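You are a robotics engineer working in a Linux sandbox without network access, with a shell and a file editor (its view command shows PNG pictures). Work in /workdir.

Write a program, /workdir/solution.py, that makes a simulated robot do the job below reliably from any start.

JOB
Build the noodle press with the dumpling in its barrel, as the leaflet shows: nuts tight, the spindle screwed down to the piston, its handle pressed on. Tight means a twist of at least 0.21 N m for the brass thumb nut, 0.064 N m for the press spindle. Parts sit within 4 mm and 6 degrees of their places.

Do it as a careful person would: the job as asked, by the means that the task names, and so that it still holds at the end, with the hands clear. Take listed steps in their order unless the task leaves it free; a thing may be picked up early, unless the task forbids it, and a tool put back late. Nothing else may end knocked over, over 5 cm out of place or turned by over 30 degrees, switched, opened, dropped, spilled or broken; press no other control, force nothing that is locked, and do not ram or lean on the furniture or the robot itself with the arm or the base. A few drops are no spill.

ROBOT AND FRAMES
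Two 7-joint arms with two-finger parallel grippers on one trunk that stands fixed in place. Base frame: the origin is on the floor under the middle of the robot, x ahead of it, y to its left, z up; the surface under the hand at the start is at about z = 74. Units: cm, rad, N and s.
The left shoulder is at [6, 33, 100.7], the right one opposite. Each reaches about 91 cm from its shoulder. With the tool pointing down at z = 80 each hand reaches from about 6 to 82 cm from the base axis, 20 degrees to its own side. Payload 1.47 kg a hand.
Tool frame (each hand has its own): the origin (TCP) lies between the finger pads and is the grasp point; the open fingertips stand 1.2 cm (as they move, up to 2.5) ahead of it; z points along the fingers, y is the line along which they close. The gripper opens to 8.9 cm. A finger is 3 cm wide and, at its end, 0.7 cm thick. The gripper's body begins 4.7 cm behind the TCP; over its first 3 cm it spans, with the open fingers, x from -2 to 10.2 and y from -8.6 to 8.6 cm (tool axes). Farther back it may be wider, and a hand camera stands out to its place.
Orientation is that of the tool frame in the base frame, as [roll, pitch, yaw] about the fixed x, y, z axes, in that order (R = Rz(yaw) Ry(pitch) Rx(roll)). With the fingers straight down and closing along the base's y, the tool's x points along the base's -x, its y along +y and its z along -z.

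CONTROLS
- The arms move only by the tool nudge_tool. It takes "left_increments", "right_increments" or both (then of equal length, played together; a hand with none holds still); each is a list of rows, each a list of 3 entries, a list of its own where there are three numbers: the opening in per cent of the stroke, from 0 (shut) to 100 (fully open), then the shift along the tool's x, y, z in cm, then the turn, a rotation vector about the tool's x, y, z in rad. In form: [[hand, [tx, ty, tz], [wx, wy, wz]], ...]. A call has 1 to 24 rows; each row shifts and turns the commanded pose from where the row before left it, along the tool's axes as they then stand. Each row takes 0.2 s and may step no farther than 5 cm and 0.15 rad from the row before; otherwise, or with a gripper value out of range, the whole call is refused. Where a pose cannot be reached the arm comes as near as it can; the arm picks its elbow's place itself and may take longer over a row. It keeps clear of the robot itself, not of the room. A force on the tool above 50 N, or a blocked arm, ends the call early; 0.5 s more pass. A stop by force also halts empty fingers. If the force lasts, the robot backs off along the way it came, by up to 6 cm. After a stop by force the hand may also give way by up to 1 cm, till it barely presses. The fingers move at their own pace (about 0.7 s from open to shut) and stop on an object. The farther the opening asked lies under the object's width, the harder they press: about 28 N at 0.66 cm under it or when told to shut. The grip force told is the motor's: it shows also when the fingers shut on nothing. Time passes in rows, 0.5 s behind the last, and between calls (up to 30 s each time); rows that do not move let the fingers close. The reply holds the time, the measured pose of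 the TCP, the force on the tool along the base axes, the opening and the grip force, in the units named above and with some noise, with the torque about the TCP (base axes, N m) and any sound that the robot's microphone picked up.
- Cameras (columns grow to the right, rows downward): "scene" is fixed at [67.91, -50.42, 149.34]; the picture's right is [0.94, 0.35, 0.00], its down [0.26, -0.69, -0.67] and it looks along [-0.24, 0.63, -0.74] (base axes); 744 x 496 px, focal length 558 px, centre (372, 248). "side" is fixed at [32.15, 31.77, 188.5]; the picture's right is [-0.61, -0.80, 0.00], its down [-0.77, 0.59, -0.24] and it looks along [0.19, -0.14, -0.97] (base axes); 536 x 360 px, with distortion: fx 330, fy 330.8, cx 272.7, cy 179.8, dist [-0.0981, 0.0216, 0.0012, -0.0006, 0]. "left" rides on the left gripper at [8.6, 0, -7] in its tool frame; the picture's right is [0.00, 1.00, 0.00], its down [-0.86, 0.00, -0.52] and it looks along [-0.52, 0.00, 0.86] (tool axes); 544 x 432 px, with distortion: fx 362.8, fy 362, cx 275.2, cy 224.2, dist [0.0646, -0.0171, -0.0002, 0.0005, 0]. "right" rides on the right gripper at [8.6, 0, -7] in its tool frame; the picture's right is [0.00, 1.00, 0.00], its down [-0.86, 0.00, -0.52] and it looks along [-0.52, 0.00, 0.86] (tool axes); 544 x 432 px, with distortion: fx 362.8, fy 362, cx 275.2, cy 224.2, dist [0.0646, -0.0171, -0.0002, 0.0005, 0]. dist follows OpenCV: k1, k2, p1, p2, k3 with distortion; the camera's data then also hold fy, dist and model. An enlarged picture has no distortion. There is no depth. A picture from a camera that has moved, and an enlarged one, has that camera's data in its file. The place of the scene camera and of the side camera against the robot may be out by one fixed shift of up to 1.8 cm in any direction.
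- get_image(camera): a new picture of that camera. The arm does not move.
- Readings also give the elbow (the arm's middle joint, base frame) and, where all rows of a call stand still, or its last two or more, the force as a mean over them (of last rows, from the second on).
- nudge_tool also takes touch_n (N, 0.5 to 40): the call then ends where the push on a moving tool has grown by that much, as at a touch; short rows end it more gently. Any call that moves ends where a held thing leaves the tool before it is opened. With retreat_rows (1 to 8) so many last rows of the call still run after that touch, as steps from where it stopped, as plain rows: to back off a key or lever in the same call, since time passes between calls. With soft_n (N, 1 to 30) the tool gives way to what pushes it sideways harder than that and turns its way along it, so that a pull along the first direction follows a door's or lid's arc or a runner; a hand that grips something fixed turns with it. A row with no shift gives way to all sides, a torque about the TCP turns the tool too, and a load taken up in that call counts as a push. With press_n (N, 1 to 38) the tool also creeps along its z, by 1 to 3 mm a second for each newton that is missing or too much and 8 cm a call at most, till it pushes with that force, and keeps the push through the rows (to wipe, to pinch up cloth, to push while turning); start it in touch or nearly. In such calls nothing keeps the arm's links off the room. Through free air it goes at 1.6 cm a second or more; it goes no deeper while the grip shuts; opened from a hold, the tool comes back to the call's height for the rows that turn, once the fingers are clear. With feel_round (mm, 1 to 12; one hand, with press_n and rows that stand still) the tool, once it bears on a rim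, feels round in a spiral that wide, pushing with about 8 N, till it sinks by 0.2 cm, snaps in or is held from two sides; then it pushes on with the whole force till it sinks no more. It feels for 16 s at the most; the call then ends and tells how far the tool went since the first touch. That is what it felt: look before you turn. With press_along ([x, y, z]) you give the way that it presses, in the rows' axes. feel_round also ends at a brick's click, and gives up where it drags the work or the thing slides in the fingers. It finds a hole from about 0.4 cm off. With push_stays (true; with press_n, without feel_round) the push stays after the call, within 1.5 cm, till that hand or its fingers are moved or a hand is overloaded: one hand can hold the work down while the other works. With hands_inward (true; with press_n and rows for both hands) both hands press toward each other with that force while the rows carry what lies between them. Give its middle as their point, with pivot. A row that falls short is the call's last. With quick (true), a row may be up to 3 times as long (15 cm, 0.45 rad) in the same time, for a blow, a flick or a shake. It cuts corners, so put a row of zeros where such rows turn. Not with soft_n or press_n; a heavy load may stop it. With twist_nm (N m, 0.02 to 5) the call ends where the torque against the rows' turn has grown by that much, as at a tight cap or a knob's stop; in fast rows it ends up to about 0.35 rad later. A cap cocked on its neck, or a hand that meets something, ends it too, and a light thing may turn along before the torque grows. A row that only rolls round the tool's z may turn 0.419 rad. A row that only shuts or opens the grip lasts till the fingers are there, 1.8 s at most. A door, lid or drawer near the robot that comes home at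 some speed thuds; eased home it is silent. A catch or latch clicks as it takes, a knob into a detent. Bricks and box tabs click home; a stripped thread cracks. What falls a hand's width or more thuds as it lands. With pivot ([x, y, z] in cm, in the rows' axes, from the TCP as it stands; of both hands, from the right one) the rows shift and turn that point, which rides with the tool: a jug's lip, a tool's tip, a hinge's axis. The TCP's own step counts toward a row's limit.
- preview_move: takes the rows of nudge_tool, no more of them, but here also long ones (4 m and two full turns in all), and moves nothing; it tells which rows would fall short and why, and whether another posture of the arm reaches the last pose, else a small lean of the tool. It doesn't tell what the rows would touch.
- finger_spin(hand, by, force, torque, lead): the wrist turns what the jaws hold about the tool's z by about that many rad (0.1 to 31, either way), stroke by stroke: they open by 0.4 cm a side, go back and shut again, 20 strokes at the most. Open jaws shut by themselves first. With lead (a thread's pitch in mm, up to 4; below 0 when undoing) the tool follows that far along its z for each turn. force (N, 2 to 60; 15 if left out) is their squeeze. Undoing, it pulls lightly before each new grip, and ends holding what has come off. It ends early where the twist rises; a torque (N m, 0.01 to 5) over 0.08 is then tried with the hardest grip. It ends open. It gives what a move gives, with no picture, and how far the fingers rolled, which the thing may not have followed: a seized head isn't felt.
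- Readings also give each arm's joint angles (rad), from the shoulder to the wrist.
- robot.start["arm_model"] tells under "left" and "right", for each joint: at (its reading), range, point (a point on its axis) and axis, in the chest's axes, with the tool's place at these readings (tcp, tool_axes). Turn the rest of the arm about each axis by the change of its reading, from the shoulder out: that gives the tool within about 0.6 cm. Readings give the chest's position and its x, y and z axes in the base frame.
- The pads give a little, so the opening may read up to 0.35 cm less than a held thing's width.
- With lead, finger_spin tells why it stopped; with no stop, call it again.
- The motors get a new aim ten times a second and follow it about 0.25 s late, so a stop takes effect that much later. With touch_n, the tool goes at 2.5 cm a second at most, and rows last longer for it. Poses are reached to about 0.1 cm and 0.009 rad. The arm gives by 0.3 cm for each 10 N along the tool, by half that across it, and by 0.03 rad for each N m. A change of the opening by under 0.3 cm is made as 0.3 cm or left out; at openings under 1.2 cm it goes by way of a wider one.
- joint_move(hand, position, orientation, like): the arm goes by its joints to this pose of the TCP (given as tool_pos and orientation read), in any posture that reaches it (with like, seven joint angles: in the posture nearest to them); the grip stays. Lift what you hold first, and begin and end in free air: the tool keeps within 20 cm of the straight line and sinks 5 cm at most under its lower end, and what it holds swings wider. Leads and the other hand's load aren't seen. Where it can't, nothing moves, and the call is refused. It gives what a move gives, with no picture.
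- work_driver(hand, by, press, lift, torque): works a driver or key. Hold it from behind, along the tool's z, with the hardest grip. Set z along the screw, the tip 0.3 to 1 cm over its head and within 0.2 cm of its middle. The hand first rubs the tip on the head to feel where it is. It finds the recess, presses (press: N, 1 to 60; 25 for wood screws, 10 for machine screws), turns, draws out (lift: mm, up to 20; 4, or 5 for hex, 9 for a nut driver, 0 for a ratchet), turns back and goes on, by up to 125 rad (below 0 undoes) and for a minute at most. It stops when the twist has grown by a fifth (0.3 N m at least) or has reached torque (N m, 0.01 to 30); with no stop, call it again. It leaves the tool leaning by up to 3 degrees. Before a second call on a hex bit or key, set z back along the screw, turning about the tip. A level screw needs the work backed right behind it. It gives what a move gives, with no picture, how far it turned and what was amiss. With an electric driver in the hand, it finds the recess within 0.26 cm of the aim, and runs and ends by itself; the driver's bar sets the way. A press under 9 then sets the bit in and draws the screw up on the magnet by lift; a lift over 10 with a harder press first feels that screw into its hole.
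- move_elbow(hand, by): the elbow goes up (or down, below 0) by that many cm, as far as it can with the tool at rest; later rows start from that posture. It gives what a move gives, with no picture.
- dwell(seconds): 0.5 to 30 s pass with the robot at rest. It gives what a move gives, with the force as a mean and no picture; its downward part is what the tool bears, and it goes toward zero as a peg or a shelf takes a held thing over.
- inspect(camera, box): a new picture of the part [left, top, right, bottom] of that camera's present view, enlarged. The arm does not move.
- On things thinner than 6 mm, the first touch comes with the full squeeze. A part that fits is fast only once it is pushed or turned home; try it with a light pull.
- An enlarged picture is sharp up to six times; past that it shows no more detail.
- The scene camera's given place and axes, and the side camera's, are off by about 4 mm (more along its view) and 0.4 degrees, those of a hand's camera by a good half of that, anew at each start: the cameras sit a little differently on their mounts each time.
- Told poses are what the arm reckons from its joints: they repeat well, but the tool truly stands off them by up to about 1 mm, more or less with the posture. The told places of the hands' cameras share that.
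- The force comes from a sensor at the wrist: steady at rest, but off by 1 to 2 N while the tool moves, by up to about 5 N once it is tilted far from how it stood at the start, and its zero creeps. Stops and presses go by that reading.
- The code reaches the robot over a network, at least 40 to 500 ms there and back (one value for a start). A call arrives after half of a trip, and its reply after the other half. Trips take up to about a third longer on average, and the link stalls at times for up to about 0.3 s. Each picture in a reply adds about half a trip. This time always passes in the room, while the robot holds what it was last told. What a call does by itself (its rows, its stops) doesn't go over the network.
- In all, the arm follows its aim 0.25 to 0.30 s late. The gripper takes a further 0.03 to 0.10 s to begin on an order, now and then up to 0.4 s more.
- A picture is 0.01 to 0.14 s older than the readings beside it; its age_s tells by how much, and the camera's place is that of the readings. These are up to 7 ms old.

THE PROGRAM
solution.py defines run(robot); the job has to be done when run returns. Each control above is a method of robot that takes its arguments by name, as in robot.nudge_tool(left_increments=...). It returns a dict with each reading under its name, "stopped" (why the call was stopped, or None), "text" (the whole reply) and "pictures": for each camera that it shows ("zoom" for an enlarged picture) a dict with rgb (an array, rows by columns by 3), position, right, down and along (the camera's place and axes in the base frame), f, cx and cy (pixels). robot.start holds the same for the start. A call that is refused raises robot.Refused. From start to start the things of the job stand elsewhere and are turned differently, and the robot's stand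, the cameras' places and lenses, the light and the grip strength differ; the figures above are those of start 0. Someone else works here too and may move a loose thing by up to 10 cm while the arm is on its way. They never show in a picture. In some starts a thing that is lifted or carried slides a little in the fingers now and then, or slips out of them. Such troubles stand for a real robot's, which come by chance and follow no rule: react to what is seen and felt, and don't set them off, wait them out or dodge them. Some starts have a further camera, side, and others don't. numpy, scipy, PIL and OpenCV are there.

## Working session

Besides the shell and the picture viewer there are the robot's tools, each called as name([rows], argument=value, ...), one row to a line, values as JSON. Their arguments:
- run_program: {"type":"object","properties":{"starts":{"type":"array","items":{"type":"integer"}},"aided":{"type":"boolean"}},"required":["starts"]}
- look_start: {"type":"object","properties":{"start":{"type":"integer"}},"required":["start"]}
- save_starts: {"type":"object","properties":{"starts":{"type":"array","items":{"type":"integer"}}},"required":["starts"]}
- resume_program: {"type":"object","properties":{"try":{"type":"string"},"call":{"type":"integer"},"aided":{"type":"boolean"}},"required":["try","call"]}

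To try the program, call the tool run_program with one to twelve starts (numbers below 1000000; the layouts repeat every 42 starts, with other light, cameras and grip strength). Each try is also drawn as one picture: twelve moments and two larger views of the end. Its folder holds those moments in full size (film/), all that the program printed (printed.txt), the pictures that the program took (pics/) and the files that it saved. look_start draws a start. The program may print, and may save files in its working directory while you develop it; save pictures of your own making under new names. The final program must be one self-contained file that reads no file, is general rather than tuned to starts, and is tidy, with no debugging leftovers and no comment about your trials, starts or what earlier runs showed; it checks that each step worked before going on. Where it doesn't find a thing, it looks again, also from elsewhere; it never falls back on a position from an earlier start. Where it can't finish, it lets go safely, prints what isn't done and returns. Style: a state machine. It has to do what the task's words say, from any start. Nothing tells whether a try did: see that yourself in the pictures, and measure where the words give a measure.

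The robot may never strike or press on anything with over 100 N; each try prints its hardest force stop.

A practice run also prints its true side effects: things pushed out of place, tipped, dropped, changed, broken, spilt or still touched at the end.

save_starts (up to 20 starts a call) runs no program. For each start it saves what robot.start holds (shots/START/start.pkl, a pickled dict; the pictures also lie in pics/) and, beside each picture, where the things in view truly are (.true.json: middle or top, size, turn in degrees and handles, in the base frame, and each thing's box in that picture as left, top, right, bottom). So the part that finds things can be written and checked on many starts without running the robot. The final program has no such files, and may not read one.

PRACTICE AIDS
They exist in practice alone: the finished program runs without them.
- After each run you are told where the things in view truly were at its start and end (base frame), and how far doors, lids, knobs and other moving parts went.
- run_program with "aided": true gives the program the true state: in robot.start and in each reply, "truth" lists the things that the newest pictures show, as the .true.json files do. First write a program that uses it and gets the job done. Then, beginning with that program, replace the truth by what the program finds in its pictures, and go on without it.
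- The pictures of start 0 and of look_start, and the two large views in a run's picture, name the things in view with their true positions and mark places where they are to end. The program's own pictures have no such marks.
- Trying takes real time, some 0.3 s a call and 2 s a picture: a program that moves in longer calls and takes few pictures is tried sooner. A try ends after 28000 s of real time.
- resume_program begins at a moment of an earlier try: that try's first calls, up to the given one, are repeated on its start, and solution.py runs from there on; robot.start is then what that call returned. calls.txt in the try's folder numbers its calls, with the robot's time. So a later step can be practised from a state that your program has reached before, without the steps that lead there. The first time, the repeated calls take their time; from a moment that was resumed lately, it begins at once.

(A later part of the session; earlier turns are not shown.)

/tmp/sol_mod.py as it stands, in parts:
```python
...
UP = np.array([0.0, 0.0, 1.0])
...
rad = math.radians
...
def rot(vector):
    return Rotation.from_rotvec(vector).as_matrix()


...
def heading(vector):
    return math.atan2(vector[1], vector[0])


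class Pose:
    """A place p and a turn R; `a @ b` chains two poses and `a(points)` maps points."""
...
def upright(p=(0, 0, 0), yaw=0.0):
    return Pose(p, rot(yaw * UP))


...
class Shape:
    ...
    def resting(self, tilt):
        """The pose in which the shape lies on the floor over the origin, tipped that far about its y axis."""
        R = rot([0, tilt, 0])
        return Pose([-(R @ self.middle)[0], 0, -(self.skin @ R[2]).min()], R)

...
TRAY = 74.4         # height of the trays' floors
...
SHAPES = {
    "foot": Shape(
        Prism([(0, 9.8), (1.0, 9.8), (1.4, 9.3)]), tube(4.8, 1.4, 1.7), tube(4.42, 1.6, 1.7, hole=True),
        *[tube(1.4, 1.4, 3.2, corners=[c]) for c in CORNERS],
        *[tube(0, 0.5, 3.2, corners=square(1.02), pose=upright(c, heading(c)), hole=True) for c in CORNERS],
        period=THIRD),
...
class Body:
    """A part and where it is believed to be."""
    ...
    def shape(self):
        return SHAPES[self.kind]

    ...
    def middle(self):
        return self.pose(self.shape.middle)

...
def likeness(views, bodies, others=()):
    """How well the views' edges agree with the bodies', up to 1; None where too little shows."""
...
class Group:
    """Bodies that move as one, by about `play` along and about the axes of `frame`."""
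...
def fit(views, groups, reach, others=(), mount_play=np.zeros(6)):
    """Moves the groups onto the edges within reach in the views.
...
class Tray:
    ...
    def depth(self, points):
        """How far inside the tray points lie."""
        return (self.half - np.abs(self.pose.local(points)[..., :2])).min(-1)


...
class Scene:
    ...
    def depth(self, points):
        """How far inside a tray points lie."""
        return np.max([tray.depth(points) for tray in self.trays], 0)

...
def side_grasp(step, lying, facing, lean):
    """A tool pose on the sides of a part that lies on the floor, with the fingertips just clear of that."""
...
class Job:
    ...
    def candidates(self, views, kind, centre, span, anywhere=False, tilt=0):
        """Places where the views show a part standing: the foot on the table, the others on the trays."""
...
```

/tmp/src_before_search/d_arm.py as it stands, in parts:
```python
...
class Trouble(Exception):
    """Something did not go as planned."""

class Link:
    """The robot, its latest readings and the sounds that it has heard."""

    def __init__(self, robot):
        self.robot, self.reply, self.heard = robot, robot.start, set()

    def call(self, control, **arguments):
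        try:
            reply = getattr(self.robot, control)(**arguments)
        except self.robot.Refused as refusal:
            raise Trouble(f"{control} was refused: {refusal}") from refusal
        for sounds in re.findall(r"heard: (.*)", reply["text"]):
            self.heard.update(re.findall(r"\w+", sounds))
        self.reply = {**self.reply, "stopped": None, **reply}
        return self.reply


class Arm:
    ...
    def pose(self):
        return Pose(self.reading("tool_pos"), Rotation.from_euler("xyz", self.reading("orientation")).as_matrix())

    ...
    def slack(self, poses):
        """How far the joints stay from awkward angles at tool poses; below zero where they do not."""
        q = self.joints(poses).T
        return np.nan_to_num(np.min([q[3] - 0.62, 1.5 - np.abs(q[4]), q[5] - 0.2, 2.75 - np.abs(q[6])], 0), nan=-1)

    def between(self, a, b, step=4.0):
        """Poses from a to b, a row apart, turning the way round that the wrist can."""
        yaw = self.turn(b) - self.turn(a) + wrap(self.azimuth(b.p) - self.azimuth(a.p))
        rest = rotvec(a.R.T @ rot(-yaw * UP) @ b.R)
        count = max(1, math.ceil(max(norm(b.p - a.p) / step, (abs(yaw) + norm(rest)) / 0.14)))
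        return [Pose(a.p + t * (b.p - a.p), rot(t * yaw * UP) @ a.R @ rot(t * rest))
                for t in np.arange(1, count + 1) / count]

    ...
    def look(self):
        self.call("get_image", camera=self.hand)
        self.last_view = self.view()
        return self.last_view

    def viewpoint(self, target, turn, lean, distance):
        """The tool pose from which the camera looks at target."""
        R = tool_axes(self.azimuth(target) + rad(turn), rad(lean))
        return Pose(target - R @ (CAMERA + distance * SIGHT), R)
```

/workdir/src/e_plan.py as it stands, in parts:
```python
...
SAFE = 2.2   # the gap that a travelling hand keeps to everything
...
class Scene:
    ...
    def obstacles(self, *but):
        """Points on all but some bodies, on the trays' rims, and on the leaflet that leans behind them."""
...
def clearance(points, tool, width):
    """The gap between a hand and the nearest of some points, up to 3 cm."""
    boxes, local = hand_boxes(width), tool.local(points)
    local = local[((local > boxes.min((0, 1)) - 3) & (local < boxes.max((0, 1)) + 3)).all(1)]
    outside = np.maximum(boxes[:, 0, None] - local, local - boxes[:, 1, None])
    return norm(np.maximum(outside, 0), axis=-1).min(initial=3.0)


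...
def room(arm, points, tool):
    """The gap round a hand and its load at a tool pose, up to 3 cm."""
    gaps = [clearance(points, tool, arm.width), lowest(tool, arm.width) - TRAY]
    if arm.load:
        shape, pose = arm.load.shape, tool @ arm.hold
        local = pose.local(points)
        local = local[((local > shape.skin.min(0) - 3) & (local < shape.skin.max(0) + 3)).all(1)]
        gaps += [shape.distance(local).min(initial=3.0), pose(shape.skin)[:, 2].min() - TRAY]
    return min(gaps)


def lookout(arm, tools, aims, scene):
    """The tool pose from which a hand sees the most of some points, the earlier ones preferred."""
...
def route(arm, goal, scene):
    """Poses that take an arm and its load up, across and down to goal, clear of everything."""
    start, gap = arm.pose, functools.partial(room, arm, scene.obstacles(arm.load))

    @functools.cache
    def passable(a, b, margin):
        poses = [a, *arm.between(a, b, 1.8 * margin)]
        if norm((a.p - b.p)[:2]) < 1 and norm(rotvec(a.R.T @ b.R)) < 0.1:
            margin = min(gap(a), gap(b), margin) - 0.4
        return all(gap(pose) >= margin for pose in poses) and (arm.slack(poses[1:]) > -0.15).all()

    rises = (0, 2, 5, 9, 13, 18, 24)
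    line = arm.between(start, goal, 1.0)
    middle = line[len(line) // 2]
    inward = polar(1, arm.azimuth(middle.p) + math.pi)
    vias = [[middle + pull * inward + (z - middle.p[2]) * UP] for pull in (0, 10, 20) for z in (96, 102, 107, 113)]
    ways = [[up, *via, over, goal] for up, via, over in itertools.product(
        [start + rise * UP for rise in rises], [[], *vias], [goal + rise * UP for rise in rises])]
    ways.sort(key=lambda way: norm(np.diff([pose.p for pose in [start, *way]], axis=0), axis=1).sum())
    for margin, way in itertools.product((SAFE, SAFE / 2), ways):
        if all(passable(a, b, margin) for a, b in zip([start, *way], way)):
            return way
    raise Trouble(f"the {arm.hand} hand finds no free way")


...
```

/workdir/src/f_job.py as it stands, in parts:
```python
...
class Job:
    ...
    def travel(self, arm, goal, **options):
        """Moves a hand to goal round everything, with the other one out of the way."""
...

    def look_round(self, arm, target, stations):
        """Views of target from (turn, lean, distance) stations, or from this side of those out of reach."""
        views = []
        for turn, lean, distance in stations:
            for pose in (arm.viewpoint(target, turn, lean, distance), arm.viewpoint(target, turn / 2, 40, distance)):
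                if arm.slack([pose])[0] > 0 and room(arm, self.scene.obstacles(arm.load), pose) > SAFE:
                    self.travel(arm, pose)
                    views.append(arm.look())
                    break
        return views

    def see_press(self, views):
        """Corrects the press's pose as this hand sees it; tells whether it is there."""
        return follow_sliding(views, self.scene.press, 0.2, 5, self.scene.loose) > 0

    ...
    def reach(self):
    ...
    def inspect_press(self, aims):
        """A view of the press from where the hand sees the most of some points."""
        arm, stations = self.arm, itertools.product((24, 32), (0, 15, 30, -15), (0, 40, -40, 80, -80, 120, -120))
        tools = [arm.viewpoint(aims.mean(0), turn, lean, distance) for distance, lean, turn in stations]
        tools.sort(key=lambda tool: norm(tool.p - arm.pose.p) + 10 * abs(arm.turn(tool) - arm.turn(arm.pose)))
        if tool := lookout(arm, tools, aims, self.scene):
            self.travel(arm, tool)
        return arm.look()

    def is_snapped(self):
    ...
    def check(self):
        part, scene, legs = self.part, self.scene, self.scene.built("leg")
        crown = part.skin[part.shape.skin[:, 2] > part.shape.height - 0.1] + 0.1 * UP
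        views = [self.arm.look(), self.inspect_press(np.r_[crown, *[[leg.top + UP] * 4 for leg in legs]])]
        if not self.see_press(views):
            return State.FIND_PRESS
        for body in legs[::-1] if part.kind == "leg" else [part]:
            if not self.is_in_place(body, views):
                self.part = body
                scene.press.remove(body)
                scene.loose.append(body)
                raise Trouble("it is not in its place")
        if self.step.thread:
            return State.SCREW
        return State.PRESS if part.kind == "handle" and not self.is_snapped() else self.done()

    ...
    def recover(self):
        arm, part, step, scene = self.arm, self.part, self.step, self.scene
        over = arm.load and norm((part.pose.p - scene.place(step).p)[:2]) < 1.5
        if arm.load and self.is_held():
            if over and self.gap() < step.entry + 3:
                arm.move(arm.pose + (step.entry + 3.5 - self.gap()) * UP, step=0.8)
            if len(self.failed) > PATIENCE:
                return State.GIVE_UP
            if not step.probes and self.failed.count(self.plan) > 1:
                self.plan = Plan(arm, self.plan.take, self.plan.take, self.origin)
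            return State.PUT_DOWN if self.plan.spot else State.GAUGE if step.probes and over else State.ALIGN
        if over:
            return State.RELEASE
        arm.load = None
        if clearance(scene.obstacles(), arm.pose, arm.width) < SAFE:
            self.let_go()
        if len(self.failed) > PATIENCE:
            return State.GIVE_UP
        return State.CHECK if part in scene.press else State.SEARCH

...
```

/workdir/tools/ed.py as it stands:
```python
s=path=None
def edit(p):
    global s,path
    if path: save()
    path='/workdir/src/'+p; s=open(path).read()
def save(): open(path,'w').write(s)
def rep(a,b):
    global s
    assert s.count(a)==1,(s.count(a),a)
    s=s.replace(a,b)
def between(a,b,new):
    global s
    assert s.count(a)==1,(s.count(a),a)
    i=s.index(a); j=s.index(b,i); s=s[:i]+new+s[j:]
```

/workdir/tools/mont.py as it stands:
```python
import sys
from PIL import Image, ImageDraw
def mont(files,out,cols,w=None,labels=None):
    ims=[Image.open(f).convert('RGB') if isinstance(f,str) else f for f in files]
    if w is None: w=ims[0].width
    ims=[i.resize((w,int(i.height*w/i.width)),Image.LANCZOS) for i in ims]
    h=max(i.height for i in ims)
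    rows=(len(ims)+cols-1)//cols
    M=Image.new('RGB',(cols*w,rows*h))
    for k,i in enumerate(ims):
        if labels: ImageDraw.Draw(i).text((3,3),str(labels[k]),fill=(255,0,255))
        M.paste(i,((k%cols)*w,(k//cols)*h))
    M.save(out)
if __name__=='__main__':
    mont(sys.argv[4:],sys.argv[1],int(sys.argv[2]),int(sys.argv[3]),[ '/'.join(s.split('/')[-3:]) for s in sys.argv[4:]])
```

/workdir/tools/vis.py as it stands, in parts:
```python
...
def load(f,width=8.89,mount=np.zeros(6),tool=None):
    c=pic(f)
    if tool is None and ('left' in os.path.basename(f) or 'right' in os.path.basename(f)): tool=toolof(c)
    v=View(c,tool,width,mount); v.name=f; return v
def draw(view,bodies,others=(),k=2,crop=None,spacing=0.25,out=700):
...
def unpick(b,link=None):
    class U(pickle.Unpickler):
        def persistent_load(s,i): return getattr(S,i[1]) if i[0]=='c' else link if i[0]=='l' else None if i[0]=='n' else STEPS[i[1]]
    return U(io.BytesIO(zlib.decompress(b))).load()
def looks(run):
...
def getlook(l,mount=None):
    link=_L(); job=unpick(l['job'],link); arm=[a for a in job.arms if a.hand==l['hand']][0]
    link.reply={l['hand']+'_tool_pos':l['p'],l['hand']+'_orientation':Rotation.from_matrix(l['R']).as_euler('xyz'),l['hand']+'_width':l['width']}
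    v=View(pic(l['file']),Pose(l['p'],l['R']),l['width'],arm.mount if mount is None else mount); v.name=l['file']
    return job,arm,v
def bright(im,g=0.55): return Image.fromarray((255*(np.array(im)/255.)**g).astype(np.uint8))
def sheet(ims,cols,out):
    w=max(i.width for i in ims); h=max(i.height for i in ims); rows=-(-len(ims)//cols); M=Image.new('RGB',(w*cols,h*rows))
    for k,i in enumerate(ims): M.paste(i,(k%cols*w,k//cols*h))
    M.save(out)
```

resume_program(try="047_start84", call=418)

```text
start 84: the program ran to its end; ended at 1215 s after 76 calls; force stops 0; side effects: none; picture: runs/048_start84/film.png
truly, at the start (base frame, cm): cast iron press foot middle [61.2, 25.0, 75.6], turned -90.0 degrees; catch dish middle [49.5, 48.2, 75.2], turned -94.0 degrees; three-cornered plate middle [52.4, 68.5, 74.8], turned -94.0 degrees; three-armed yoke middle [67.8, 67.3, 75.4], turned -94.0 degrees; press leg middle [72.2, 6.5, 84.4], turned -90.0 degrees; brass sleeve middle [62.7, 6.5, 79.1], turned -90.0 degrees; press leg middle [72.2, -1.0, 84.4], turned -90.0 degrees; brass sleeve middle [62.7, -1.0, 79.1], turned -90.0 degrees; press leg middle [72.2, -8.5, 84.4], turned -90.0 degrees; brass sleeve middle [62.7, -8.5, 79.1], turned -90.0 degrees; holed die cup middle [60.4, 46.3, 75.6], turned -94.0 degrees; press barrel middle [62.7, -18.0, 77.5], turned -90.0 degrees; rice dumpling middle [48.7, -18.0, 76.1], turned -90.0 degrees; press piston middle [54.2, -8.5, 77.0], turned -90.0 degrees; brass thumb nut middle [47.2, 6.5, 75.1], turned -90.0 degrees; brass thumb nut middle [47.2, -1.0, 75.1], turned -90.0 degrees
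truly, at the end (base frame, cm): cast iron press foot middle [61.2, 25.0, 75.6], turned -90.0 degrees; catch dish middle [61.2, 24.8, 76.2], turned -78.0 degrees; three-cornered plate middle [63.0, 25.0, 83.6], turned -90.0 degrees; three-armed yoke middle [63.0, 25.0, 94.5], turned -90.0 degrees; press leg middle [68.4, 25.0, 85.4], turned -92.0 degrees; brass sleeve middle [68.4, 25.0, 88.7], turned -44.0 degrees; press leg middle [57.6, 31.3, 85.4], turned -150.0 degrees; brass sleeve middle [57.7, 31.3, 88.7], turned -45.0 degrees; press leg middle [57.6, 18.8, 85.4], turned -30.0 degrees; brass sleeve middle [57.6, 18.8, 88.7], turned -29.0 degrees; holed die cup middle [61.2, 25.1, 84.4], turned 145.0 degrees; press barrel middle [61.3, 25.1, 86.7], turned -89.0 degrees; rice dumpling middle [61.6, 25.1, 85.3], turned -165.0 degrees; press piston middle [61.3, 25.1, 89.6], turned -63.0 degrees; brass thumb nut middle [68.4, 25.0, 95.0], turned -114.0 degrees; brass thumb nut middle [52.6, 14.2, 75.4], turned 0.0 degrees
  jump nut [-0.03 -0.05  0.5 ] in SEARCH (call 425)
  (call 428, SEARCH)
nut: the left hand finds no free way
  jump nut [ 0.05 -0.05  0.98] in SEARCH (call 438)
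  (call 441, SEARCH)
nut: the left hand finds no free way
  (call 454, SEARCH)
nut: the left hand finds no free way
  jump nut [0.02 0.01 1.06] in SEARCH (call 464)
  (call 467, SEARCH)
nut: the left hand finds no free way
  (call 480, SEARCH)
nut: the left hand finds no free way
  jump nut [-0.15  0.23  1.1 ] in SEARCH (call 490)
  (call 493, SEARCH)
nut: the left hand finds no free way
Not done: nut, nut, spindle, handle
clock 1215.1 calls 494 left to do 4
```

```bash
cd /workdir; cat runs/048_start84/log.txt | head -40 | cut -c1-200; cat > /tmp/t1.py <<'EOF'
import sys; sys.path.insert(0,'/workdir/tools')
from vis import *
L=looks('048_start84'); ks=sorted(L)[:4]; print(ks)
sheet([bright(Image.open(L[k]['file']).convert('RGB'),0.8) for k in ks],2,'/workdir/v/s1.png')
EOF
python3 /tmp/t1.py
```

```text
SEARCH nut call 418 t 980 
   #419 [982.0] L nudge 1  p[ 53.94  16.7  104.32] f[ 0.7 -0.4  1. ] t[ 0.05  0.06 -0.05] w8.87 g0.1 q[0.05 1.71 0.06] 
   #420 [985.4] L nudge 12  p[ 58.89  22.79 105.18] f[ 0.9 -0.2  0.9] t[ 0.02  0.11 -0.02] w8.87 g0.1 q[-0.03  1.65  1.19] 
   #421 [985.4] L get_i   p[ 58.89  22.79 105.18] f[ 0.9 -0.2  0.9] t[ 0.02  0.11 -0.02] w8.87 g0.1 q[-0.03  1.65  1.19] 
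   #422 [991.0] L nudge 20  p[ 54.05   8.83 105.17] f[ 0.6 -0.4  1.4] t[ 0.1   0.05 -0.07] w8.87 g0.0 q[ 0.14  1.66 -1.18] 
   #423 [991.0] L get_i   p[ 54.05   8.83 105.17] f[ 0.6 -0.4  1.4] t[ 0.1   0.05 -0.07] w8.87 g0.0 q[ 0.14  1.66 -1.18] 
   #424 [995.4] L nudge 14  p[ 50.99  17.66 104.03] f[ 1.2 -0.7  1.5] t[ 0.13  0.22 -0.04] w8.87 g0.1 q[ 0.23  2.39 -0.11] 
   #425 [995.4] L get_i   p[ 50.99  17.66 104.03] f[ 1.2 -0.7  1.5] t[ 0.13  0.22 -0.04] w8.87 g0.1 q[ 0.23  2.39 -0.11] 
      track nut d[0. 0. 0.] r[0. 0. 0.] -> [65.08 14.36 74.  ] yaw 0.0 like 0.00
      track nut d[-0.    0.    0.14] r[-0.06  0.05  0.  ] -> [52.53 14.24 74.14] yaw 0.0 like 0.49
      track nut d[-0.08 -0.04  0.18] r[-0.41 -0.13  0.  ] -> [67.72 23.98 75.58] yaw 0.0 like 0.55
      track nut d[0. 0. 0.] r[0. 0. 0.] -> [57.6  18.93 75.4 ] yaw 0.0 like 0.00
      track nut d[0. 0. 0.] r[0. 0. 0.] -> [55.37 14.36 74.  ] yaw 0.0 like 0.00
      track nut d[0. 0. 0.] r[0. 0. 0.] -> [37.99  7.92 74.  ] yaw 0.0 like 0.00
      track nut d[0. 0. 0.] r[0. 0. 0.] -> [38.15 17.11 74.  ] yaw 0.0 like 0.00
      track nut d[0. 0. 0.] r[0. 0. 0.] -> [41.39  6.46 75.34] yaw -92.9 like 0.00
      track nut d[0. 0. 0.] r[0. 0. 0.] -> [56.22 22.51 76.74] yaw 0.1 like 0.00
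      track nut d[0. 0. 0.] r[0. 0. 0.] -> [38.67 25.08 75.34] yaw -92.5 like 0.00
      track nut d[0. 0. 0.] r[0. 0. 0.] -> [41.17  1.96 75.34] yaw -83.1 like 0.00
      track nut d[0. 0. 0.] r[0. 0. 0.] -> [41.15  7.82 75.34] yaw -88.5 like 0.00
      track nut d[0. 0. 0.] r[0. 0. 0.] -> [41.31  4.69 75.34] yaw -83.3 like 0.00
      track nut d[0. 0. 0.] r[0. 0. 0.] -> [55.36 30.89 76.74] yaw -102.5 like 0.00
      track nut d[0. 0. 0.] r[0. 0. 0.] -> [64.83 14.48 75.38] yaw 0.0 like 0.00
      track nut d[ 0.   -0.05  0.25] r[-0.49 -0.46  0.  ] -> [52.51 14.26 75.63] yaw -92.7 like 0.45
      track nut d[-0.01  0.01  0.  ] r[-17.2  -17.18  -0.  ] -> [57.65 19.12 76.78] yaw -90.0 like 0.41
      track nut d[-0.03 -0.05  0.5 ] r[-8.14 -2.1  -0.02] -> [55.38 14.51 75.88] yaw -151.0 like 0.27
      track nut d[0. 0. 0.] r[0. 0. 0.] -> [62.46  6.66 75.78] yaw 0.0 like 0.00
      track nut d[0. 0. 0.] r[0. 0. 0.] -> [62.42 29.83 76.78] yaw 0.0 like 0.00
      track nut d[0. 0. 0.] r[0. 0. 0.] -> [46.33 14.65 75.38] yaw 0.0 like 0.00
      track nut d[0. 0. 0.] r[0. 0. 0.] -> [53.96 16.67 97.94] yaw 14.7 like 0.00
   #426 [1009.3] L nudge 1  p[ 50.99  17.68 104.02] f[ 1.4 -0.6  1.6] t[ 0.13  0.26 -0.05] w8.87 g0.2 q[ 0.23  2.39 -0.11] 
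   #427 [1012.0] L nudge 8  p[49.89 12.65 96.49] f[1.3 0.1 1. ] t[-0.04  0.19 -0.02] w8.87 g0.0 q[0.97 2.28 1.36] 
   #428 [1012.0] L get_i   p[49.89 12.65 96.49] f[1.3 0.1 1. ] t[-0.04  0.19 -0.02] w8.87 g0.0 q[0.97 2.28 1.36] 
TROUBLE the left hand finds no free way
RECOVER nut call 428 t 1012 
SEARCH nut call 428 t 1012 
   #429 [1015.5] L nudge 1  p[49.88 12.67 96.49] f[1.5 0.1 1.2] t[-0.05  0.24 -0.01] w8.87 g0.0 q[0.96 2.28 1.36] 
   #430 [1019.7] L nudge 15  p[ 43.92  59.   110.04] f[ 0.9 -0.4  0.9] t[ 0.07  0.09 -0.04] w8.87 g0.0 q[-0.12  1.73  0.  ] 
   #431 [1020.8] L nudge 1  p[ 43.92  58.97 110.05] f[ 0.7 -0.5  1.1] t[ 0.08  0.07 -0.05] w8.87 g0.0 q[-0.12  1.74  0.  ] 
   #432 [1022.1] L joint   p[ 43.94  58.97 110.03] f[ 0.9 -0.6  0.8] t[ 0.09  0.09 -0.05] w8.87 g0.0 q[-0.12  1.72  0.  ] 
[421, 423, 425, 428]
```

View /workdir/v/s1.png

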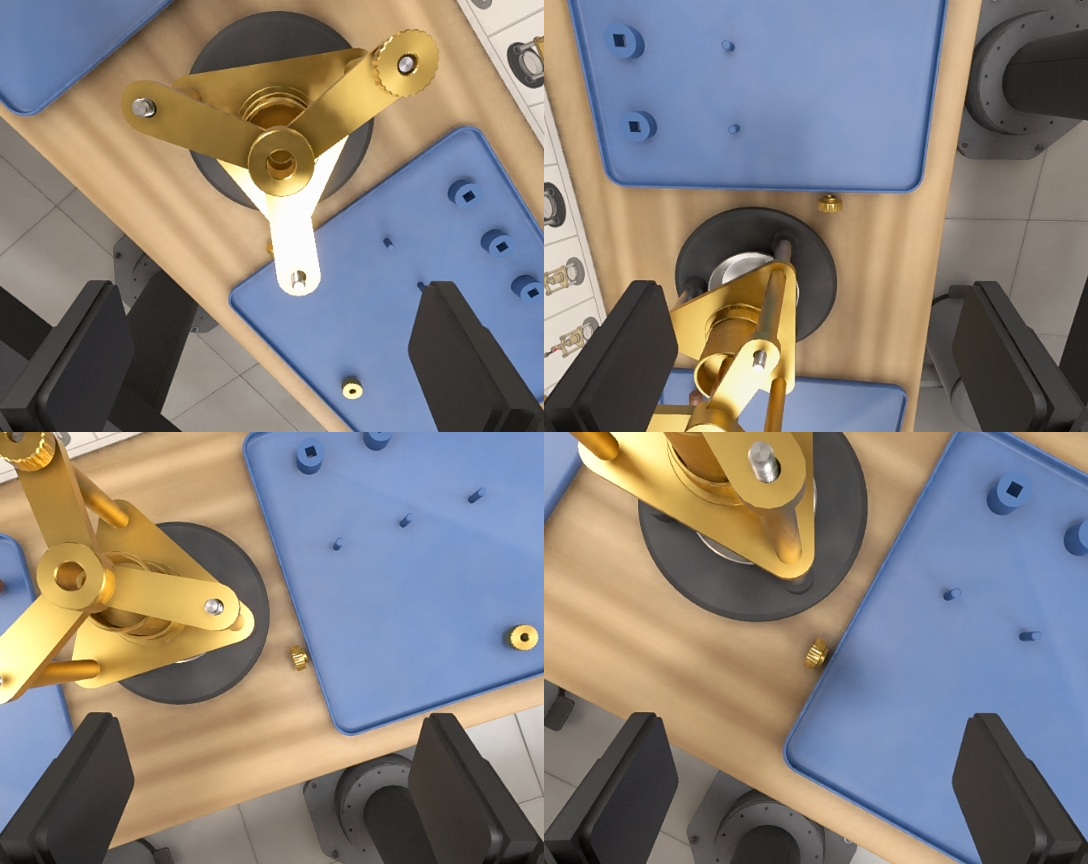

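```bash
cd /workdir; cat > /tmp/e3.py <<'EOF'
from ed import *
edit('d_arm.py')
rep('''class Link:''','''class NoWay(Trouble):
    """A hand cannot get to a pose without coming too near to something."""


class Link:''')
edit('e_plan.py')
rep('''raise Trouble(f"the {arm.hand} hand finds no free way")''','''raise NoWay(f"the {arm.hand} hand finds no free way")''')
edit('f_job.py')
between('''    def look_round(self''','''    def see_press(self''','''    def look_from(self, arm, tool):
        """The views from a tool pose: one, or none if there is no such pose or no way to it."""
        with contextlib.suppress(NoWay):
            if tool:
                self.travel(arm, tool)
                return [arm.look()]
        return []

    def look_round(self, arm, target, stations):
        """Views of target from (turn, lean, distance) stations, or from this side of those out of reach."""
        views, points = [], self.scene.obstacles(arm.load)
        for turn, lean, distance in stations:
            tools = (arm.viewpoint(target, turn, lean, distance), arm.viewpoint(target, turn / 2, 40, distance))
            usable = (tool for tool in tools if arm.slack([tool])[0] > 0 and room(arm, points, tool) > SAFE)
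            views += self.look_from(arm, next(usable, None))
        return views

''')
rep('''        if tool := lookout(arm, tools, aims, self.scene):
            self.travel(arm, tool)
        return arm.look()
''','''        return self.look_from(arm, lookout(arm, tools, aims, self.scene)) or [arm.look()]
''')
rep('''"""A view of the press from where''','''"""Views of the press from where''')
rep('''self.inspect_press(np.r_[crown''','''*self.inspect_press(np.r_[crown''')
rep('''            if tool := lookout(arm, tools, aims, self.scene):
                self.travel(arm, tool)
                views.append(arm.look())
''','''            views += self.look_from(arm, lookout(arm, tools, aims, self.scene))
''')
rep('''        arm.load = None
        if clearance(''','''        if arm.load:
            arm.load, part.pose = None, upright([*part.pose.p[:2], TRAY], part.pose.yaw)
        if clearance(''')
save()
EOF
PYTHONPATH=tools python3 /tmp/e3.py; python3 tools/build.py resume=047_start84:417:RECOVER stop=CHOOSE:3 max=8
```

```text
resume /workdir/runs/047_start84 (417, 'RECOVER', 'nut')
1912 lines
```

resume_program(try="047_start84", call=417)

```text
start 84: the program ran to its end; ended at 1311 s after 99 calls; force stops 0; side effects: none; picture: runs/049_start84/film.png
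truly, at the start (base frame, cm): cast iron press foot middle [61.2, 25.0, 75.6], turned -90.0 degrees; catch dish middle [49.5, 48.2, 75.2], turned -94.0 degrees; three-cornered plate middle [52.4, 68.5, 74.8], turned -94.0 degrees; three-armed yoke middle [67.8, 67.3, 75.4], turned -94.0 degrees; press leg middle [72.2, 6.5, 84.4], turned -90.0 degrees; brass sleeve middle [62.7, 6.5, 79.1], turned -90.0 degrees; press leg middle [72.2, -1.0, 84.4], turned -90.0 degrees; brass sleeve middle [62.7, -1.0, 79.1], turned -90.0 degrees; press leg middle [72.2, -8.5, 84.4], turned -90.0 degrees; brass sleeve middle [62.7, -8.5, 79.1], turned -90.0 degrees; holed die cup middle [60.4, 46.3, 75.6], turned -94.0 degrees; press barrel middle [62.7, -18.0, 77.5], turned -90.0 degrees; rice dumpling middle [48.7, -18.0, 76.1], turned -90.0 degrees; press piston middle [54.2, -8.5, 77.0], turned -90.0 degrees; brass thumb nut middle [47.2, 6.5, 75.1], turned -90.0 degrees; brass thumb nut middle [47.2, -1.0, 75.1], turned -90.0 degrees
truly, at the end (base frame, cm): cast iron press foot middle [61.2, 25.0, 75.6], turned -90.0 degrees; catch dish middle [61.2, 24.8, 76.2], turned -78.0 degrees; three-cornered plate middle [63.0, 25.0, 83.6], turned -90.0 degrees; three-armed yoke middle [63.0, 25.0, 94.5], turned -90.0 degrees; press leg middle [68.4, 25.0, 85.4], turned -92.0 degrees; brass sleeve middle [68.4, 25.0, 88.7], turned -44.0 degrees; press leg middle [57.6, 31.3, 85.4], turned -150.0 degrees; brass sleeve middle [57.7, 31.3, 88.7], turned -45.0 degrees; press leg middle [57.6, 18.8, 85.4], turned -30.0 degrees; brass sleeve middle [57.6, 18.8, 88.7], turned -29.0 degrees; holed die cup middle [61.2, 25.1, 84.4], turned 145.0 degrees; press barrel middle [61.3,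 25.1, 86.7], turned -89.0 degrees; rice dumpling middle [61.6, 25.1, 85.3], turned -165.0 degrees; press piston middle [61.3, 25.1, 89.6], turned -63.0 degrees; brass thumb nut middle [68.4, 25.0, 95.0], turned -114.0 degrees; brass thumb nut middle [52.6, 14.2, 75.4], turned 0.0 degrees
  jump nut [-0.01 -0.09  0.98] in SEARCH (call 424)
  jump nut [ 0.16  0.33 -0.36] in SEARCH (call 437)
  jump nut [-0.12  0.32  1.08] in SEARCH (call 437)
  (call 437, CHOOSE)
nut: no hand can stand the nut up again
  (call 449, CHOOSE)
nut: no hand can stand the nut up again
  jump nut [-0.18  0.1   0.5 ] in SEARCH (call 459)
  jump nut [ 0.33 -0.16  0.98] in SEARCH (call 459)
  jump nut [-0.01  0.49 -0.37] in SEARCH (call 465)
  (call 465, CHOOSE)
nut: no hand can stand the nut up again
  (call 481, CHOOSE)
nut: no hand can stand the nut up again
  jump nut [-0.14 -0.09  0.53] in SEARCH (call 491)
  jump nut [ 0.01 -0.1   0.81] in SEARCH (call 497)
  (call 497, CHOOSE)
nut: no hand can stand the nut up again
  jump nut [-0.09 -0.45  0.37] in SEARCH (call 514)
  jump nut [-0.08  0.57 -0.42] in SEARCH (call 514)
  (call 514, CHOOSE)
nut: no hand can stand the nut up again
Not done: nut, nut, spindle, handle
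clock 1310.3 calls 516 left to do 4
```

```bash
cd /workdir; grep -v "like 0.00" runs/049_start84/log.txt | sed -n 1,50p | cut -c1-150; cat > /tmp/t2.py <<'EOF'
import sys; sys.path.insert(0,'/workdir/tools')
from vis import *
import pickle
sn=[x for x in pickle.load(open('/workdir/runs/049_start84/state.pkl','rb'))['snaps'] if x[1]=='CHOOSE'][0]
job=unpick(sn[3],None); p=job.part; print(p.pose.p,p.pose.R[:,2],job.scene.depth(p.middle))
step=job.step; pts=job.scene.obstacles(p); lying=p.shape.resting(p.pose.tilt)
p.pose = Pose(p.pose.p, rot(heading(p.pose.R[:, 2]) * UP) @ lying.R)
for facing in (0,180):
  for lean in range(-35,56,10):
    t=p.pose@side_grasp(step,lying,facing,lean)
    print(facing,lean,round(clearance(pts,t,step.opening),2),round(clearance(pts,t@Pose(-step.back*UP),step.opening),2),[round(float(a.slack([t])[0]),2) for a in job.arms])
EOF
python3 /tmp/t2.py
```

```text
RECOVER nut call 417 t 978 
SEARCH nut call 417 t 978 
   #418 [979.7] L nudge 1  p[ 53.96  16.64 100.75] f[ 0.8 -0.5  0.8] t[ 0.07  0.08 -0.04] w8.87 g0.1 q[0.05 1.81 0.06] 
   #419 [983.1] L nudge 12  p[ 58.9   22.79 105.23] f[ 0.8 -0.4  0.8] t[ 0.04  0.09 -0.03] w8.87 g0.1 q[-0.04  1.65  1.19] 
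   #420 [983.1] L get_i   p[ 58.9   22.79 105.23] f[ 0.8 -0.4  0.8] t[ 0.04  0.09 -0.03] w8.87 g0.1 q[-0.04  1.65  1.19] 
   #421 [988.7] L nudge 20  p[ 54.13   8.8  105.05] f[ 0.5 -0.4  0.9] t[ 0.09  0.03 -0.06] w8.87 g0.1 q[ 0.14  1.65 -1.18] 
   #422 [988.7] L get_i   p[ 54.13   8.8  105.05] f[ 0.5 -0.4  0.9] t[ 0.09  0.03 -0.06] w8.87 g0.1 q[ 0.14  1.65 -1.18] 
   #423 [993.1] L nudge 14  p[ 50.91  17.73 104.05] f[ 1.1 -0.5  1.4] t[ 0.1   0.2  -0.05] w8.87 g0.0 q[ 0.22  2.4  -0.11] 
   #424 [993.1] L get_i   p[ 50.91  17.73 104.05] f[ 1.1 -0.5  1.4] t[ 0.1   0.2  -0.05] w8.87 g0.0 q[ 0.22  2.4  -0.11] 
      track nut d[-0.   -0.01  0.1 ] r[ 0.13  0.01 -0.  ] -> [52.52 14.15 74.1 ] yaw -0.0 like 0.50
      track nut d[-0.04 -0.07  0.14] r[-0.29 -0.04  0.  ] -> [67.69 23.96 75.54] yaw 0.0 like 0.54
      track nut d[ 0.01  0.   -0.02] r[0.03 0.01 0.  ] -> [55.7  14.38 73.98] yaw 0.0 like 0.31
      track nut d[-0.01 -0.09  0.98] r[-0.21 -0.17 -0.  ] -> [52.52 14.15 76.36] yaw -102.5 like 0.45
      track nut d[-0.02  0.01 -0.  ] r[ 0.05  0.06 -0.  ] -> [58.3  19.04 76.78] yaw -74.2 like 0.34
      track nut d[ 0.08 -0.06  0.49] r[17.19  3.39 -0.01] -> [61.09 20.86 77.27] yaw -157.7 like 0.28
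   #425 [1006.4] L nudge 1  p[ 50.92  17.72 104.06] f[ 1.2 -0.5  1.1] t[ 0.09  0.2  -0.05] w8.87 g0.2 q[ 0.22  2.4  -0.12] 
   #426 [1009.0] L nudge 8  p[49.55 12.58 82.54] f[1.6 0.1 1. ] t[-0.04  0.24  0.  ] w8.87 g0.0 q[0.98 2.32 2.01] 
   #427 [1009.0] L get_i   p[49.55 12.58 82.54] f[1.6 0.1 1. ] t[-0.04  0.24  0.  ] w8.87 g0.0 q[0.98 2.32 2.01] 
   #428 [1015.8] L nudge 24  p[53.55 11.86 93.74] f[ 1.1 -0.1  1.2] t[-0.02  0.1  -0.01] w8.87 g0.0 q[ 0.81  1.64 -0.48] 
   #429 [1017.3] L nudge 3  p[53.57 11.77 82.92] f[ 0.9 -0.3  0.6] t[ 0.02  0.09 -0.03] w8.87 g0.0 q[ 0.72  1.77 -0.39] 
   #430 [1017.3] L get_i   p[53.57 11.77 82.92] f[ 0.9 -0.3  0.6] t[ 0.02  0.09 -0.03] w8.87 g0.0 q[ 0.72  1.77 -0.39] 
      track nut d[-0.03  0.14 -0.25] r[0.39 0.37 0.  ] -> [52.59 14.21 73.75] yaw 0.0 like 0.27
      track nut d[0.01 0.19 0.03] r[-0.01 -0.57 -0.  ] -> [52.55 14.08 75.37] yaw -1.3 like 0.29
      track nut d[ 0.23 -0.    0.25] r[-3.24  9.15 -0.14] -> [52.61 14.15 75.63] yaw 39.0 like 0.28
   #431 [1024.4] L nudge 1  p[53.55 11.8  82.87] f[ 0.7 -0.2  0.6] t[ 0.    0.06 -0.03] w8.87 g0.0 q[ 0.72  1.77 -0.39] 
   #432 [1030.3] L nudge 24  p[52.74 12.66 97.11] f[1.7 0.  1.1] t[-0.04  0.25  0.01] w8.87 g0.1 q[0.89 2.17 1.43] 
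   #433 [1032.0] L nudge 3  p[52.63 12.6  88.01] f[1.4 0.  1.3] t[-0.04  0.23  0.  ] w8.87 g0.0 q[0.94 2.23 1.78] 
   #434 [1032.0] L get_i   p[52.63 12.6  88.01] f[1.4 0.  1.3] t[-0.04  0.23  0.  ] w8.87 g0.0 q[0.94 2.23 1.78] 
   #435 [1038.5] L nudge 24  p[56.55 11.93 89.8 ] f[ 1.3 -0.2  1.3] t[-0.04  0.13 -0.01] w8.87 g0.0 q[ 0.81  1.57 -0.42] 
   #436 [1040.1] L nudge 2  p[56.53 12.   82.43] f[ 0.8 -0.3  0.6] t[ 0.03  0.07 -0.03] w8.87 g0.1 q[ 0.75  1.64 -0.37] 
   #437 [1040.1] L get_i   p[56.53 12.   82.43] f[ 0.8 -0.3  0.6] t[ 0.03  0.07 -0.03] w8.87 g0.1 q[ 0.75  1.64 -0.37] 
      track nut d[ 0.01 -0.05  0.06] r[ 0.17 -0.02  0.  ] -> [52.81 14.12 74.06] yaw 0.0 like 0.28
      track nut d[ 0.16  0.33 -0.36] r[ 0.35  0.01 -0.  ] -> [59.11 16.61 73.64] yaw -0.0 like 0.73
      track nut d[ 0.01 -0.02  0.02] r[-0.58  3.44  0.02] -> [52.59 13.34 75.35] yaw 92.8 like 0.55
      track nut d[-0.12  0.32  1.08] r[ 4.98 -2.34 -0.02] -> [57.6  18.19 77.86] yaw 129.8 like 0.36
      track nut d[-0.05  0.05 -0.16] r[-7.45 -0.07  0.  ] -> [58.92 16.74 75.22] yaw -178.9 like 0.48
CHOOSE nut call 437 t 1040 
TROUBLE no hand can stand the nut up again
RECOVER nut call 437 t 1040 
SEARCH nut call 437 t 1040 
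   #438 [1047.7] L nudge 1  p[56.54 12.   82.47] f[1.1 0.  0.8] t[-0.02  0.11 -0.02] w8.87 g0.0 q[ 0.75  1.64 -0.37] 
   #439 [1053.4] L nudge 24  p[ 58.09  19.08 105.16] f[ 1.4 -0.4  1.1] t[ 0.04  0.19 -0.02] w8.87 g0.0 q[0.6  1.65 1.26] 
   #440 [1053.4] L get_i   p[ 58.09  19.08 105.16] f[ 1.4 -0.4  1.1] t[ 0.04  0.19 -0.02] w8.87 g0.0 q[0.6  1.65 1.26] 
   #441 [1059.1] L nudge 20  p[ 52.17   5.57 105.16] f[ 0.7 -0.7  1.1] t[ 0.13  0.06 -0.07] w8.87 g0.1 q[ 0.87  1.66 -1.07] 
   #442 [1059.1] L get_i   p[ 52.17   5.57 105.16] f[ 0.7 -0.7  1.1] t[ 0.13  0.06 -0.07] w8.87 g0.1 q[ 0.87  1.66 -1.07] 
   #443 [1063.5] L nudge 14  p[ 49.6   14.68 104.  ] f[ 1.4 -0.5  1.4] t[ 0.11  0.24 -0.06] w8.87 g0.1 q[ 0.78  2.37 -0.46] 
   #444 [1063.5] L get_i   p[ 49.6   14.68 104.  ] f[ 1.4 -0.5  1.4] t[ 0.11  0.24 -0.06] w8.87 g0.1 q[ 0.78  2.37 -0.46] 
      track nut d[ 0.09  0.06 -0.23] r[6.86 4.72 0.01] -> [65.12 14.61 73.77] yaw 0.0 like 0.29
      track nut d[0.08 0.12 0.09] r[11.2  -9.18 -0.02] -> [68.07 24.78 75.49] yaw -0.0 like 0.54
      track nut d[ 0.    0.01 -0.09] r[-0.27 -0.28 -0.  ] -> [52.57 14.13 73.91] yaw -0.0 like 0.38
[52.58  13.361 75.336] [0.012 1.    0.   ] -0.9513959967627734
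0 -35 0.0 0.0 [-1.0, 0.48]
0 -25 0.0 0.0 [-1.0, 0.41]
0 -15 0.0 0.0 [0.12, 0.35]
0 -5 0.0 0.0 [0.53, 0.37]
0 5 0.01 1.28 [0.65, 0.47]
0 15 0.0 2.57 [0.45, 0.48]
0 25 0.0 2.45 [0.33, 0.35]
0 35 0.0 2.21 [0.31, 0.26]
0 45 0.0 2.01 [0.09, 0.21]
0 55 0.0 1.84 [-0.15, 0.18]
180 -35 0.0 2.21 [0.31, 0.96]
180 -25 0.0 2.45 [0.33, 0.79]
180 -15 0.0 2.7 [0.45, 0.62]
180 -5 0.01 1.28 [0.45, 0.47]
180 5 0.0 0.0 [0.32, 0.37]
180 15 0.0 0.0 [0.13, 0.35]
180 25 0.0 0.0 [-1.0, 0.41]
180 35 0.0 0.0 [-1.0, 0.48]
180 45 0.0 0.0 [-1.0, 0.32]
180 55 0.0 0.0 [-1.0, 0.18]
```

```bash
cd /workdir; cat > /tmp/t3.py <<'EOF'
import sys; sys.path.insert(0,'/workdir/tools')
from vis import *
L=looks('049_start84'); ks=sorted(L); 
close=[k for k in ks if L[k]['p'][2]<92]; print(close)
ims=[]
for a,b in zip(close[::2],close[1::2]):
    job,arm,v1=getlook(L[a]); _,_,v2=getlook(L[b]); V=[v1,v2]
    others=[x for x in job.scene.bodies if x is not job.part]
    body=Body('nut',upright([52.58,14.1,74],rad(90))@SHAPES['nut'].resting(rad(90)))
    fit(V,[Group([body],[0.5,0.5,0,0,0,0.1])],0.4,others)
    print(a,b,body.middle,[likeness([v],[body],others) for v in V])
    for tilt in (0,90,180):
        f=job.candidates(V,'nut',np.array([52.6,14.2,75]),(3,3),True,tilt)
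        print('   ',tilt,[(round(s,2),*x.middle.round(1)[:2].tolist(),round(heading(x.pose.R[:,2])*57.3)) for s,x in f])
    if len(ims)<8: ims+=[draw(v,[body],others,crop=1,out=330) for v in V]
sheet(ims,4,'/workdir/v/s1.png')
EOF
python3 /tmp/t3.py
```

```text
[427, 430, 434, 437, 447, 449, 462, 465, 479, 481, 494, 497, 511, 514]
427 430 [52.578 14.049 75.336] [0.4357286282732573, 0.6825210354574018]
    0 [(0.28, 52.6, 14.1, 0), (0.24, 55.3, 14.0, 0), (0.17, 49.8, 14.0, 0), (0.09, 51.2, 17.4, 0)]
    90 [(0.21, 52.0, 14.0, 0), (0.2, 53.2, 13.9, -1), (0.2, 55.5, 14.0, 101), (0.13, 49.7, 13.7, 90), (0.16, 52.5, 16.6, -165), (0.07, 54.7, 15.1, 128), (0.08, 50.1, 15.2, -107)]
    180 [(0.21, 52.6, 14.0, 0), (0.21, 55.4, 14.2, 0), (0.11, 49.8, 14.0, 0)]
434 437 [52.589 14.05  75.336] [0.47265882603878695, 0.6196288876961994]
    0 [(0.3, 53.0, 14.0, 0), (0.19, 55.6, 14.0, 0), (0.15, 49.7, 14.0, 0), (0.14, 51.4, 14.1, 0)]
    90 [(0.18, 51.5, 14.1, 178), (0.54, 52.6, 14.0, 90), (0.22, 54.7, 13.8, 26), (0.08, 54.3, 15.6, 144), (0.17, 49.9, 13.7, 95), (0.02, 49.6, 10.8, 173), (0.03, 51.6, 10.7, 178)]
    180 [(0.24, 52.0, 14.1, 0), (0.19, 55.8, 14.3, 0), (0.18, 53.3, 14.2, 0), (0.11, 49.6, 13.7, 0)]
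447 449 [52.578 14.019 75.336] [0.4638529474395055, 0.6295568958991484]
    0 [(0.4, 52.7, 14.1, 0), (0.24, 55.6, 14.0, 0), (0.14, 49.8, 14.1, 0), (0.12, 51.1, 11.0, 0), (0.08, 51.6, 17.5, 0), (0.08, 54.9, 11.2, 0)]
    90 [(0.6, 52.6, 14.0, 90), (0.07, 54.8, 13.8, -3), (0.08, 51.1, 14.1, 180), (0.06, 49.3, 13.7, 6), (0.01, 54.0, 15.8, 150), (0.09, 49.6, 10.7, 167), (0.1, 49.7, 15.1, -88)]
    180 [(0.32, 52.9, 14.1, 0), (0.22, 55.6, 14.2, 0), (0.14, 51.9, 14.2, 0), (0.11, 49.7, 14.1, 0), (0.12, 52.2, 11.2, 0)]
462 465 [52.592 14.066 75.336] [0.5292223104709318, 0.6360172485367551]
    0 [(0.38, 52.5, 14.0, 0), (0.2, 55.3, 14.2, 0), (0.13, 49.9, 14.0, 0), (0.09, 53.0, 11.3, 0), (0.1, 51.1, 17.5, 0), (0.09, 55.8, 11.4, 0)]
    90 [(0.1, 53.1, 13.9, -174), (0.17, 54.6, 14.3, -5), (0.12, 52.1, 13.9, -9), (0.1, 56.0, 10.7, -170), (0.06, 51.0, 17.5, 100), (0.01, 54.5, 11.3, -167), (-0.01, 54.6, 17.1, 105)]
    180 [(0.29, 52.8, 14.1, 0), (0.23, 55.3, 14.3, 0), (0.07, 49.9, 14.3, 0)]
479 481 [52.587 14.021 75.336] [0.4396637172764408, 0.6214513256881412]
    0 [(0.33, 52.7, 13.9, 0), (0.25, 55.4, 14.0, 0), (0.13, 49.8, 14.2, 0), (0.13, 51.8, 11.2, 0), (0.11, 51.4, 17.6, 0)]
    90 [(0.55, 52.6, 14.0, 90), (0.08, 54.7, 13.8, 10), (0.08, 51.1, 14.1, 180), (0.04, 54.3, 15.4, 138), (0.12, 49.7, 13.6, 92), (0.04, 52.6, 16.1, -164), (0.06, 50.0, 15.3, -106)]
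    180 [(0.31, 52.7, 14.0, 0), (0.21, 55.6, 14.3, 0), (0.14, 51.9, 14.2, 0), (0.09, 49.7, 13.9, 0), (0.12, 52.0, 11.1, 0)]
494 497 [52.599 14.039 75.336] [0.4412565273543827, 0.6603627233759085]
    0 [(0.37, 52.5, 14.2, 0), (0.22, 55.7, 14.5, 0), (0.13, 49.8, 14.0, 0), (0.1, 51.0, 17.7, 0), (0.11, 55.8, 11.1, 0), (0.09, 52.6, 11.3, 0)]
    90 [(0.18, 53.1, 13.9, -169), (0.18, 54.7, 14.2, -3), (0.07, 56.0, 10.8, -168), (0.18, 52.0, 13.8, -7), (0.07, 50.6, 17.5, -71), (-0.01, 55.2, 17.6, 114), (0.01, 54.4, 11.2, -169)]
    180 [(0.32, 52.7, 14.0, 0), (0.23, 55.4, 14.2, 0), (0.06, 49.9, 14.0, 0), (0.1, 56.1, 11.5, 0)]
511 514 [52.596 14.061 75.336] [0.5137636334617675, 0.6389659345478906]
    0 [(0.38, 52.5, 14.0, 0), (0.23, 55.8, 14.5, 0), (0.14, 49.9, 14.6, 0), (0.09, 52.8, 11.2, 0), (0.11, 50.9, 17.6, 0), (0.09, 55.9, 11.0, 0)]
    90 [(0.17, 53.1, 13.9, -174), (0.16, 54.6, 14.2, -6), (0.17, 51.9, 13.9, -6), (0.09, 56.1, 10.9, -167), (0.06, 51.1, 17.5, 102), (0.05, 54.5, 11.0, -161), (0.0, 54.4, 17.1, 100)]
    180 [(0.3, 52.8, 14.1, 0), (0.22, 55.4, 14.2, 0), (0.08, 49.9, 14.4, 0)]
```

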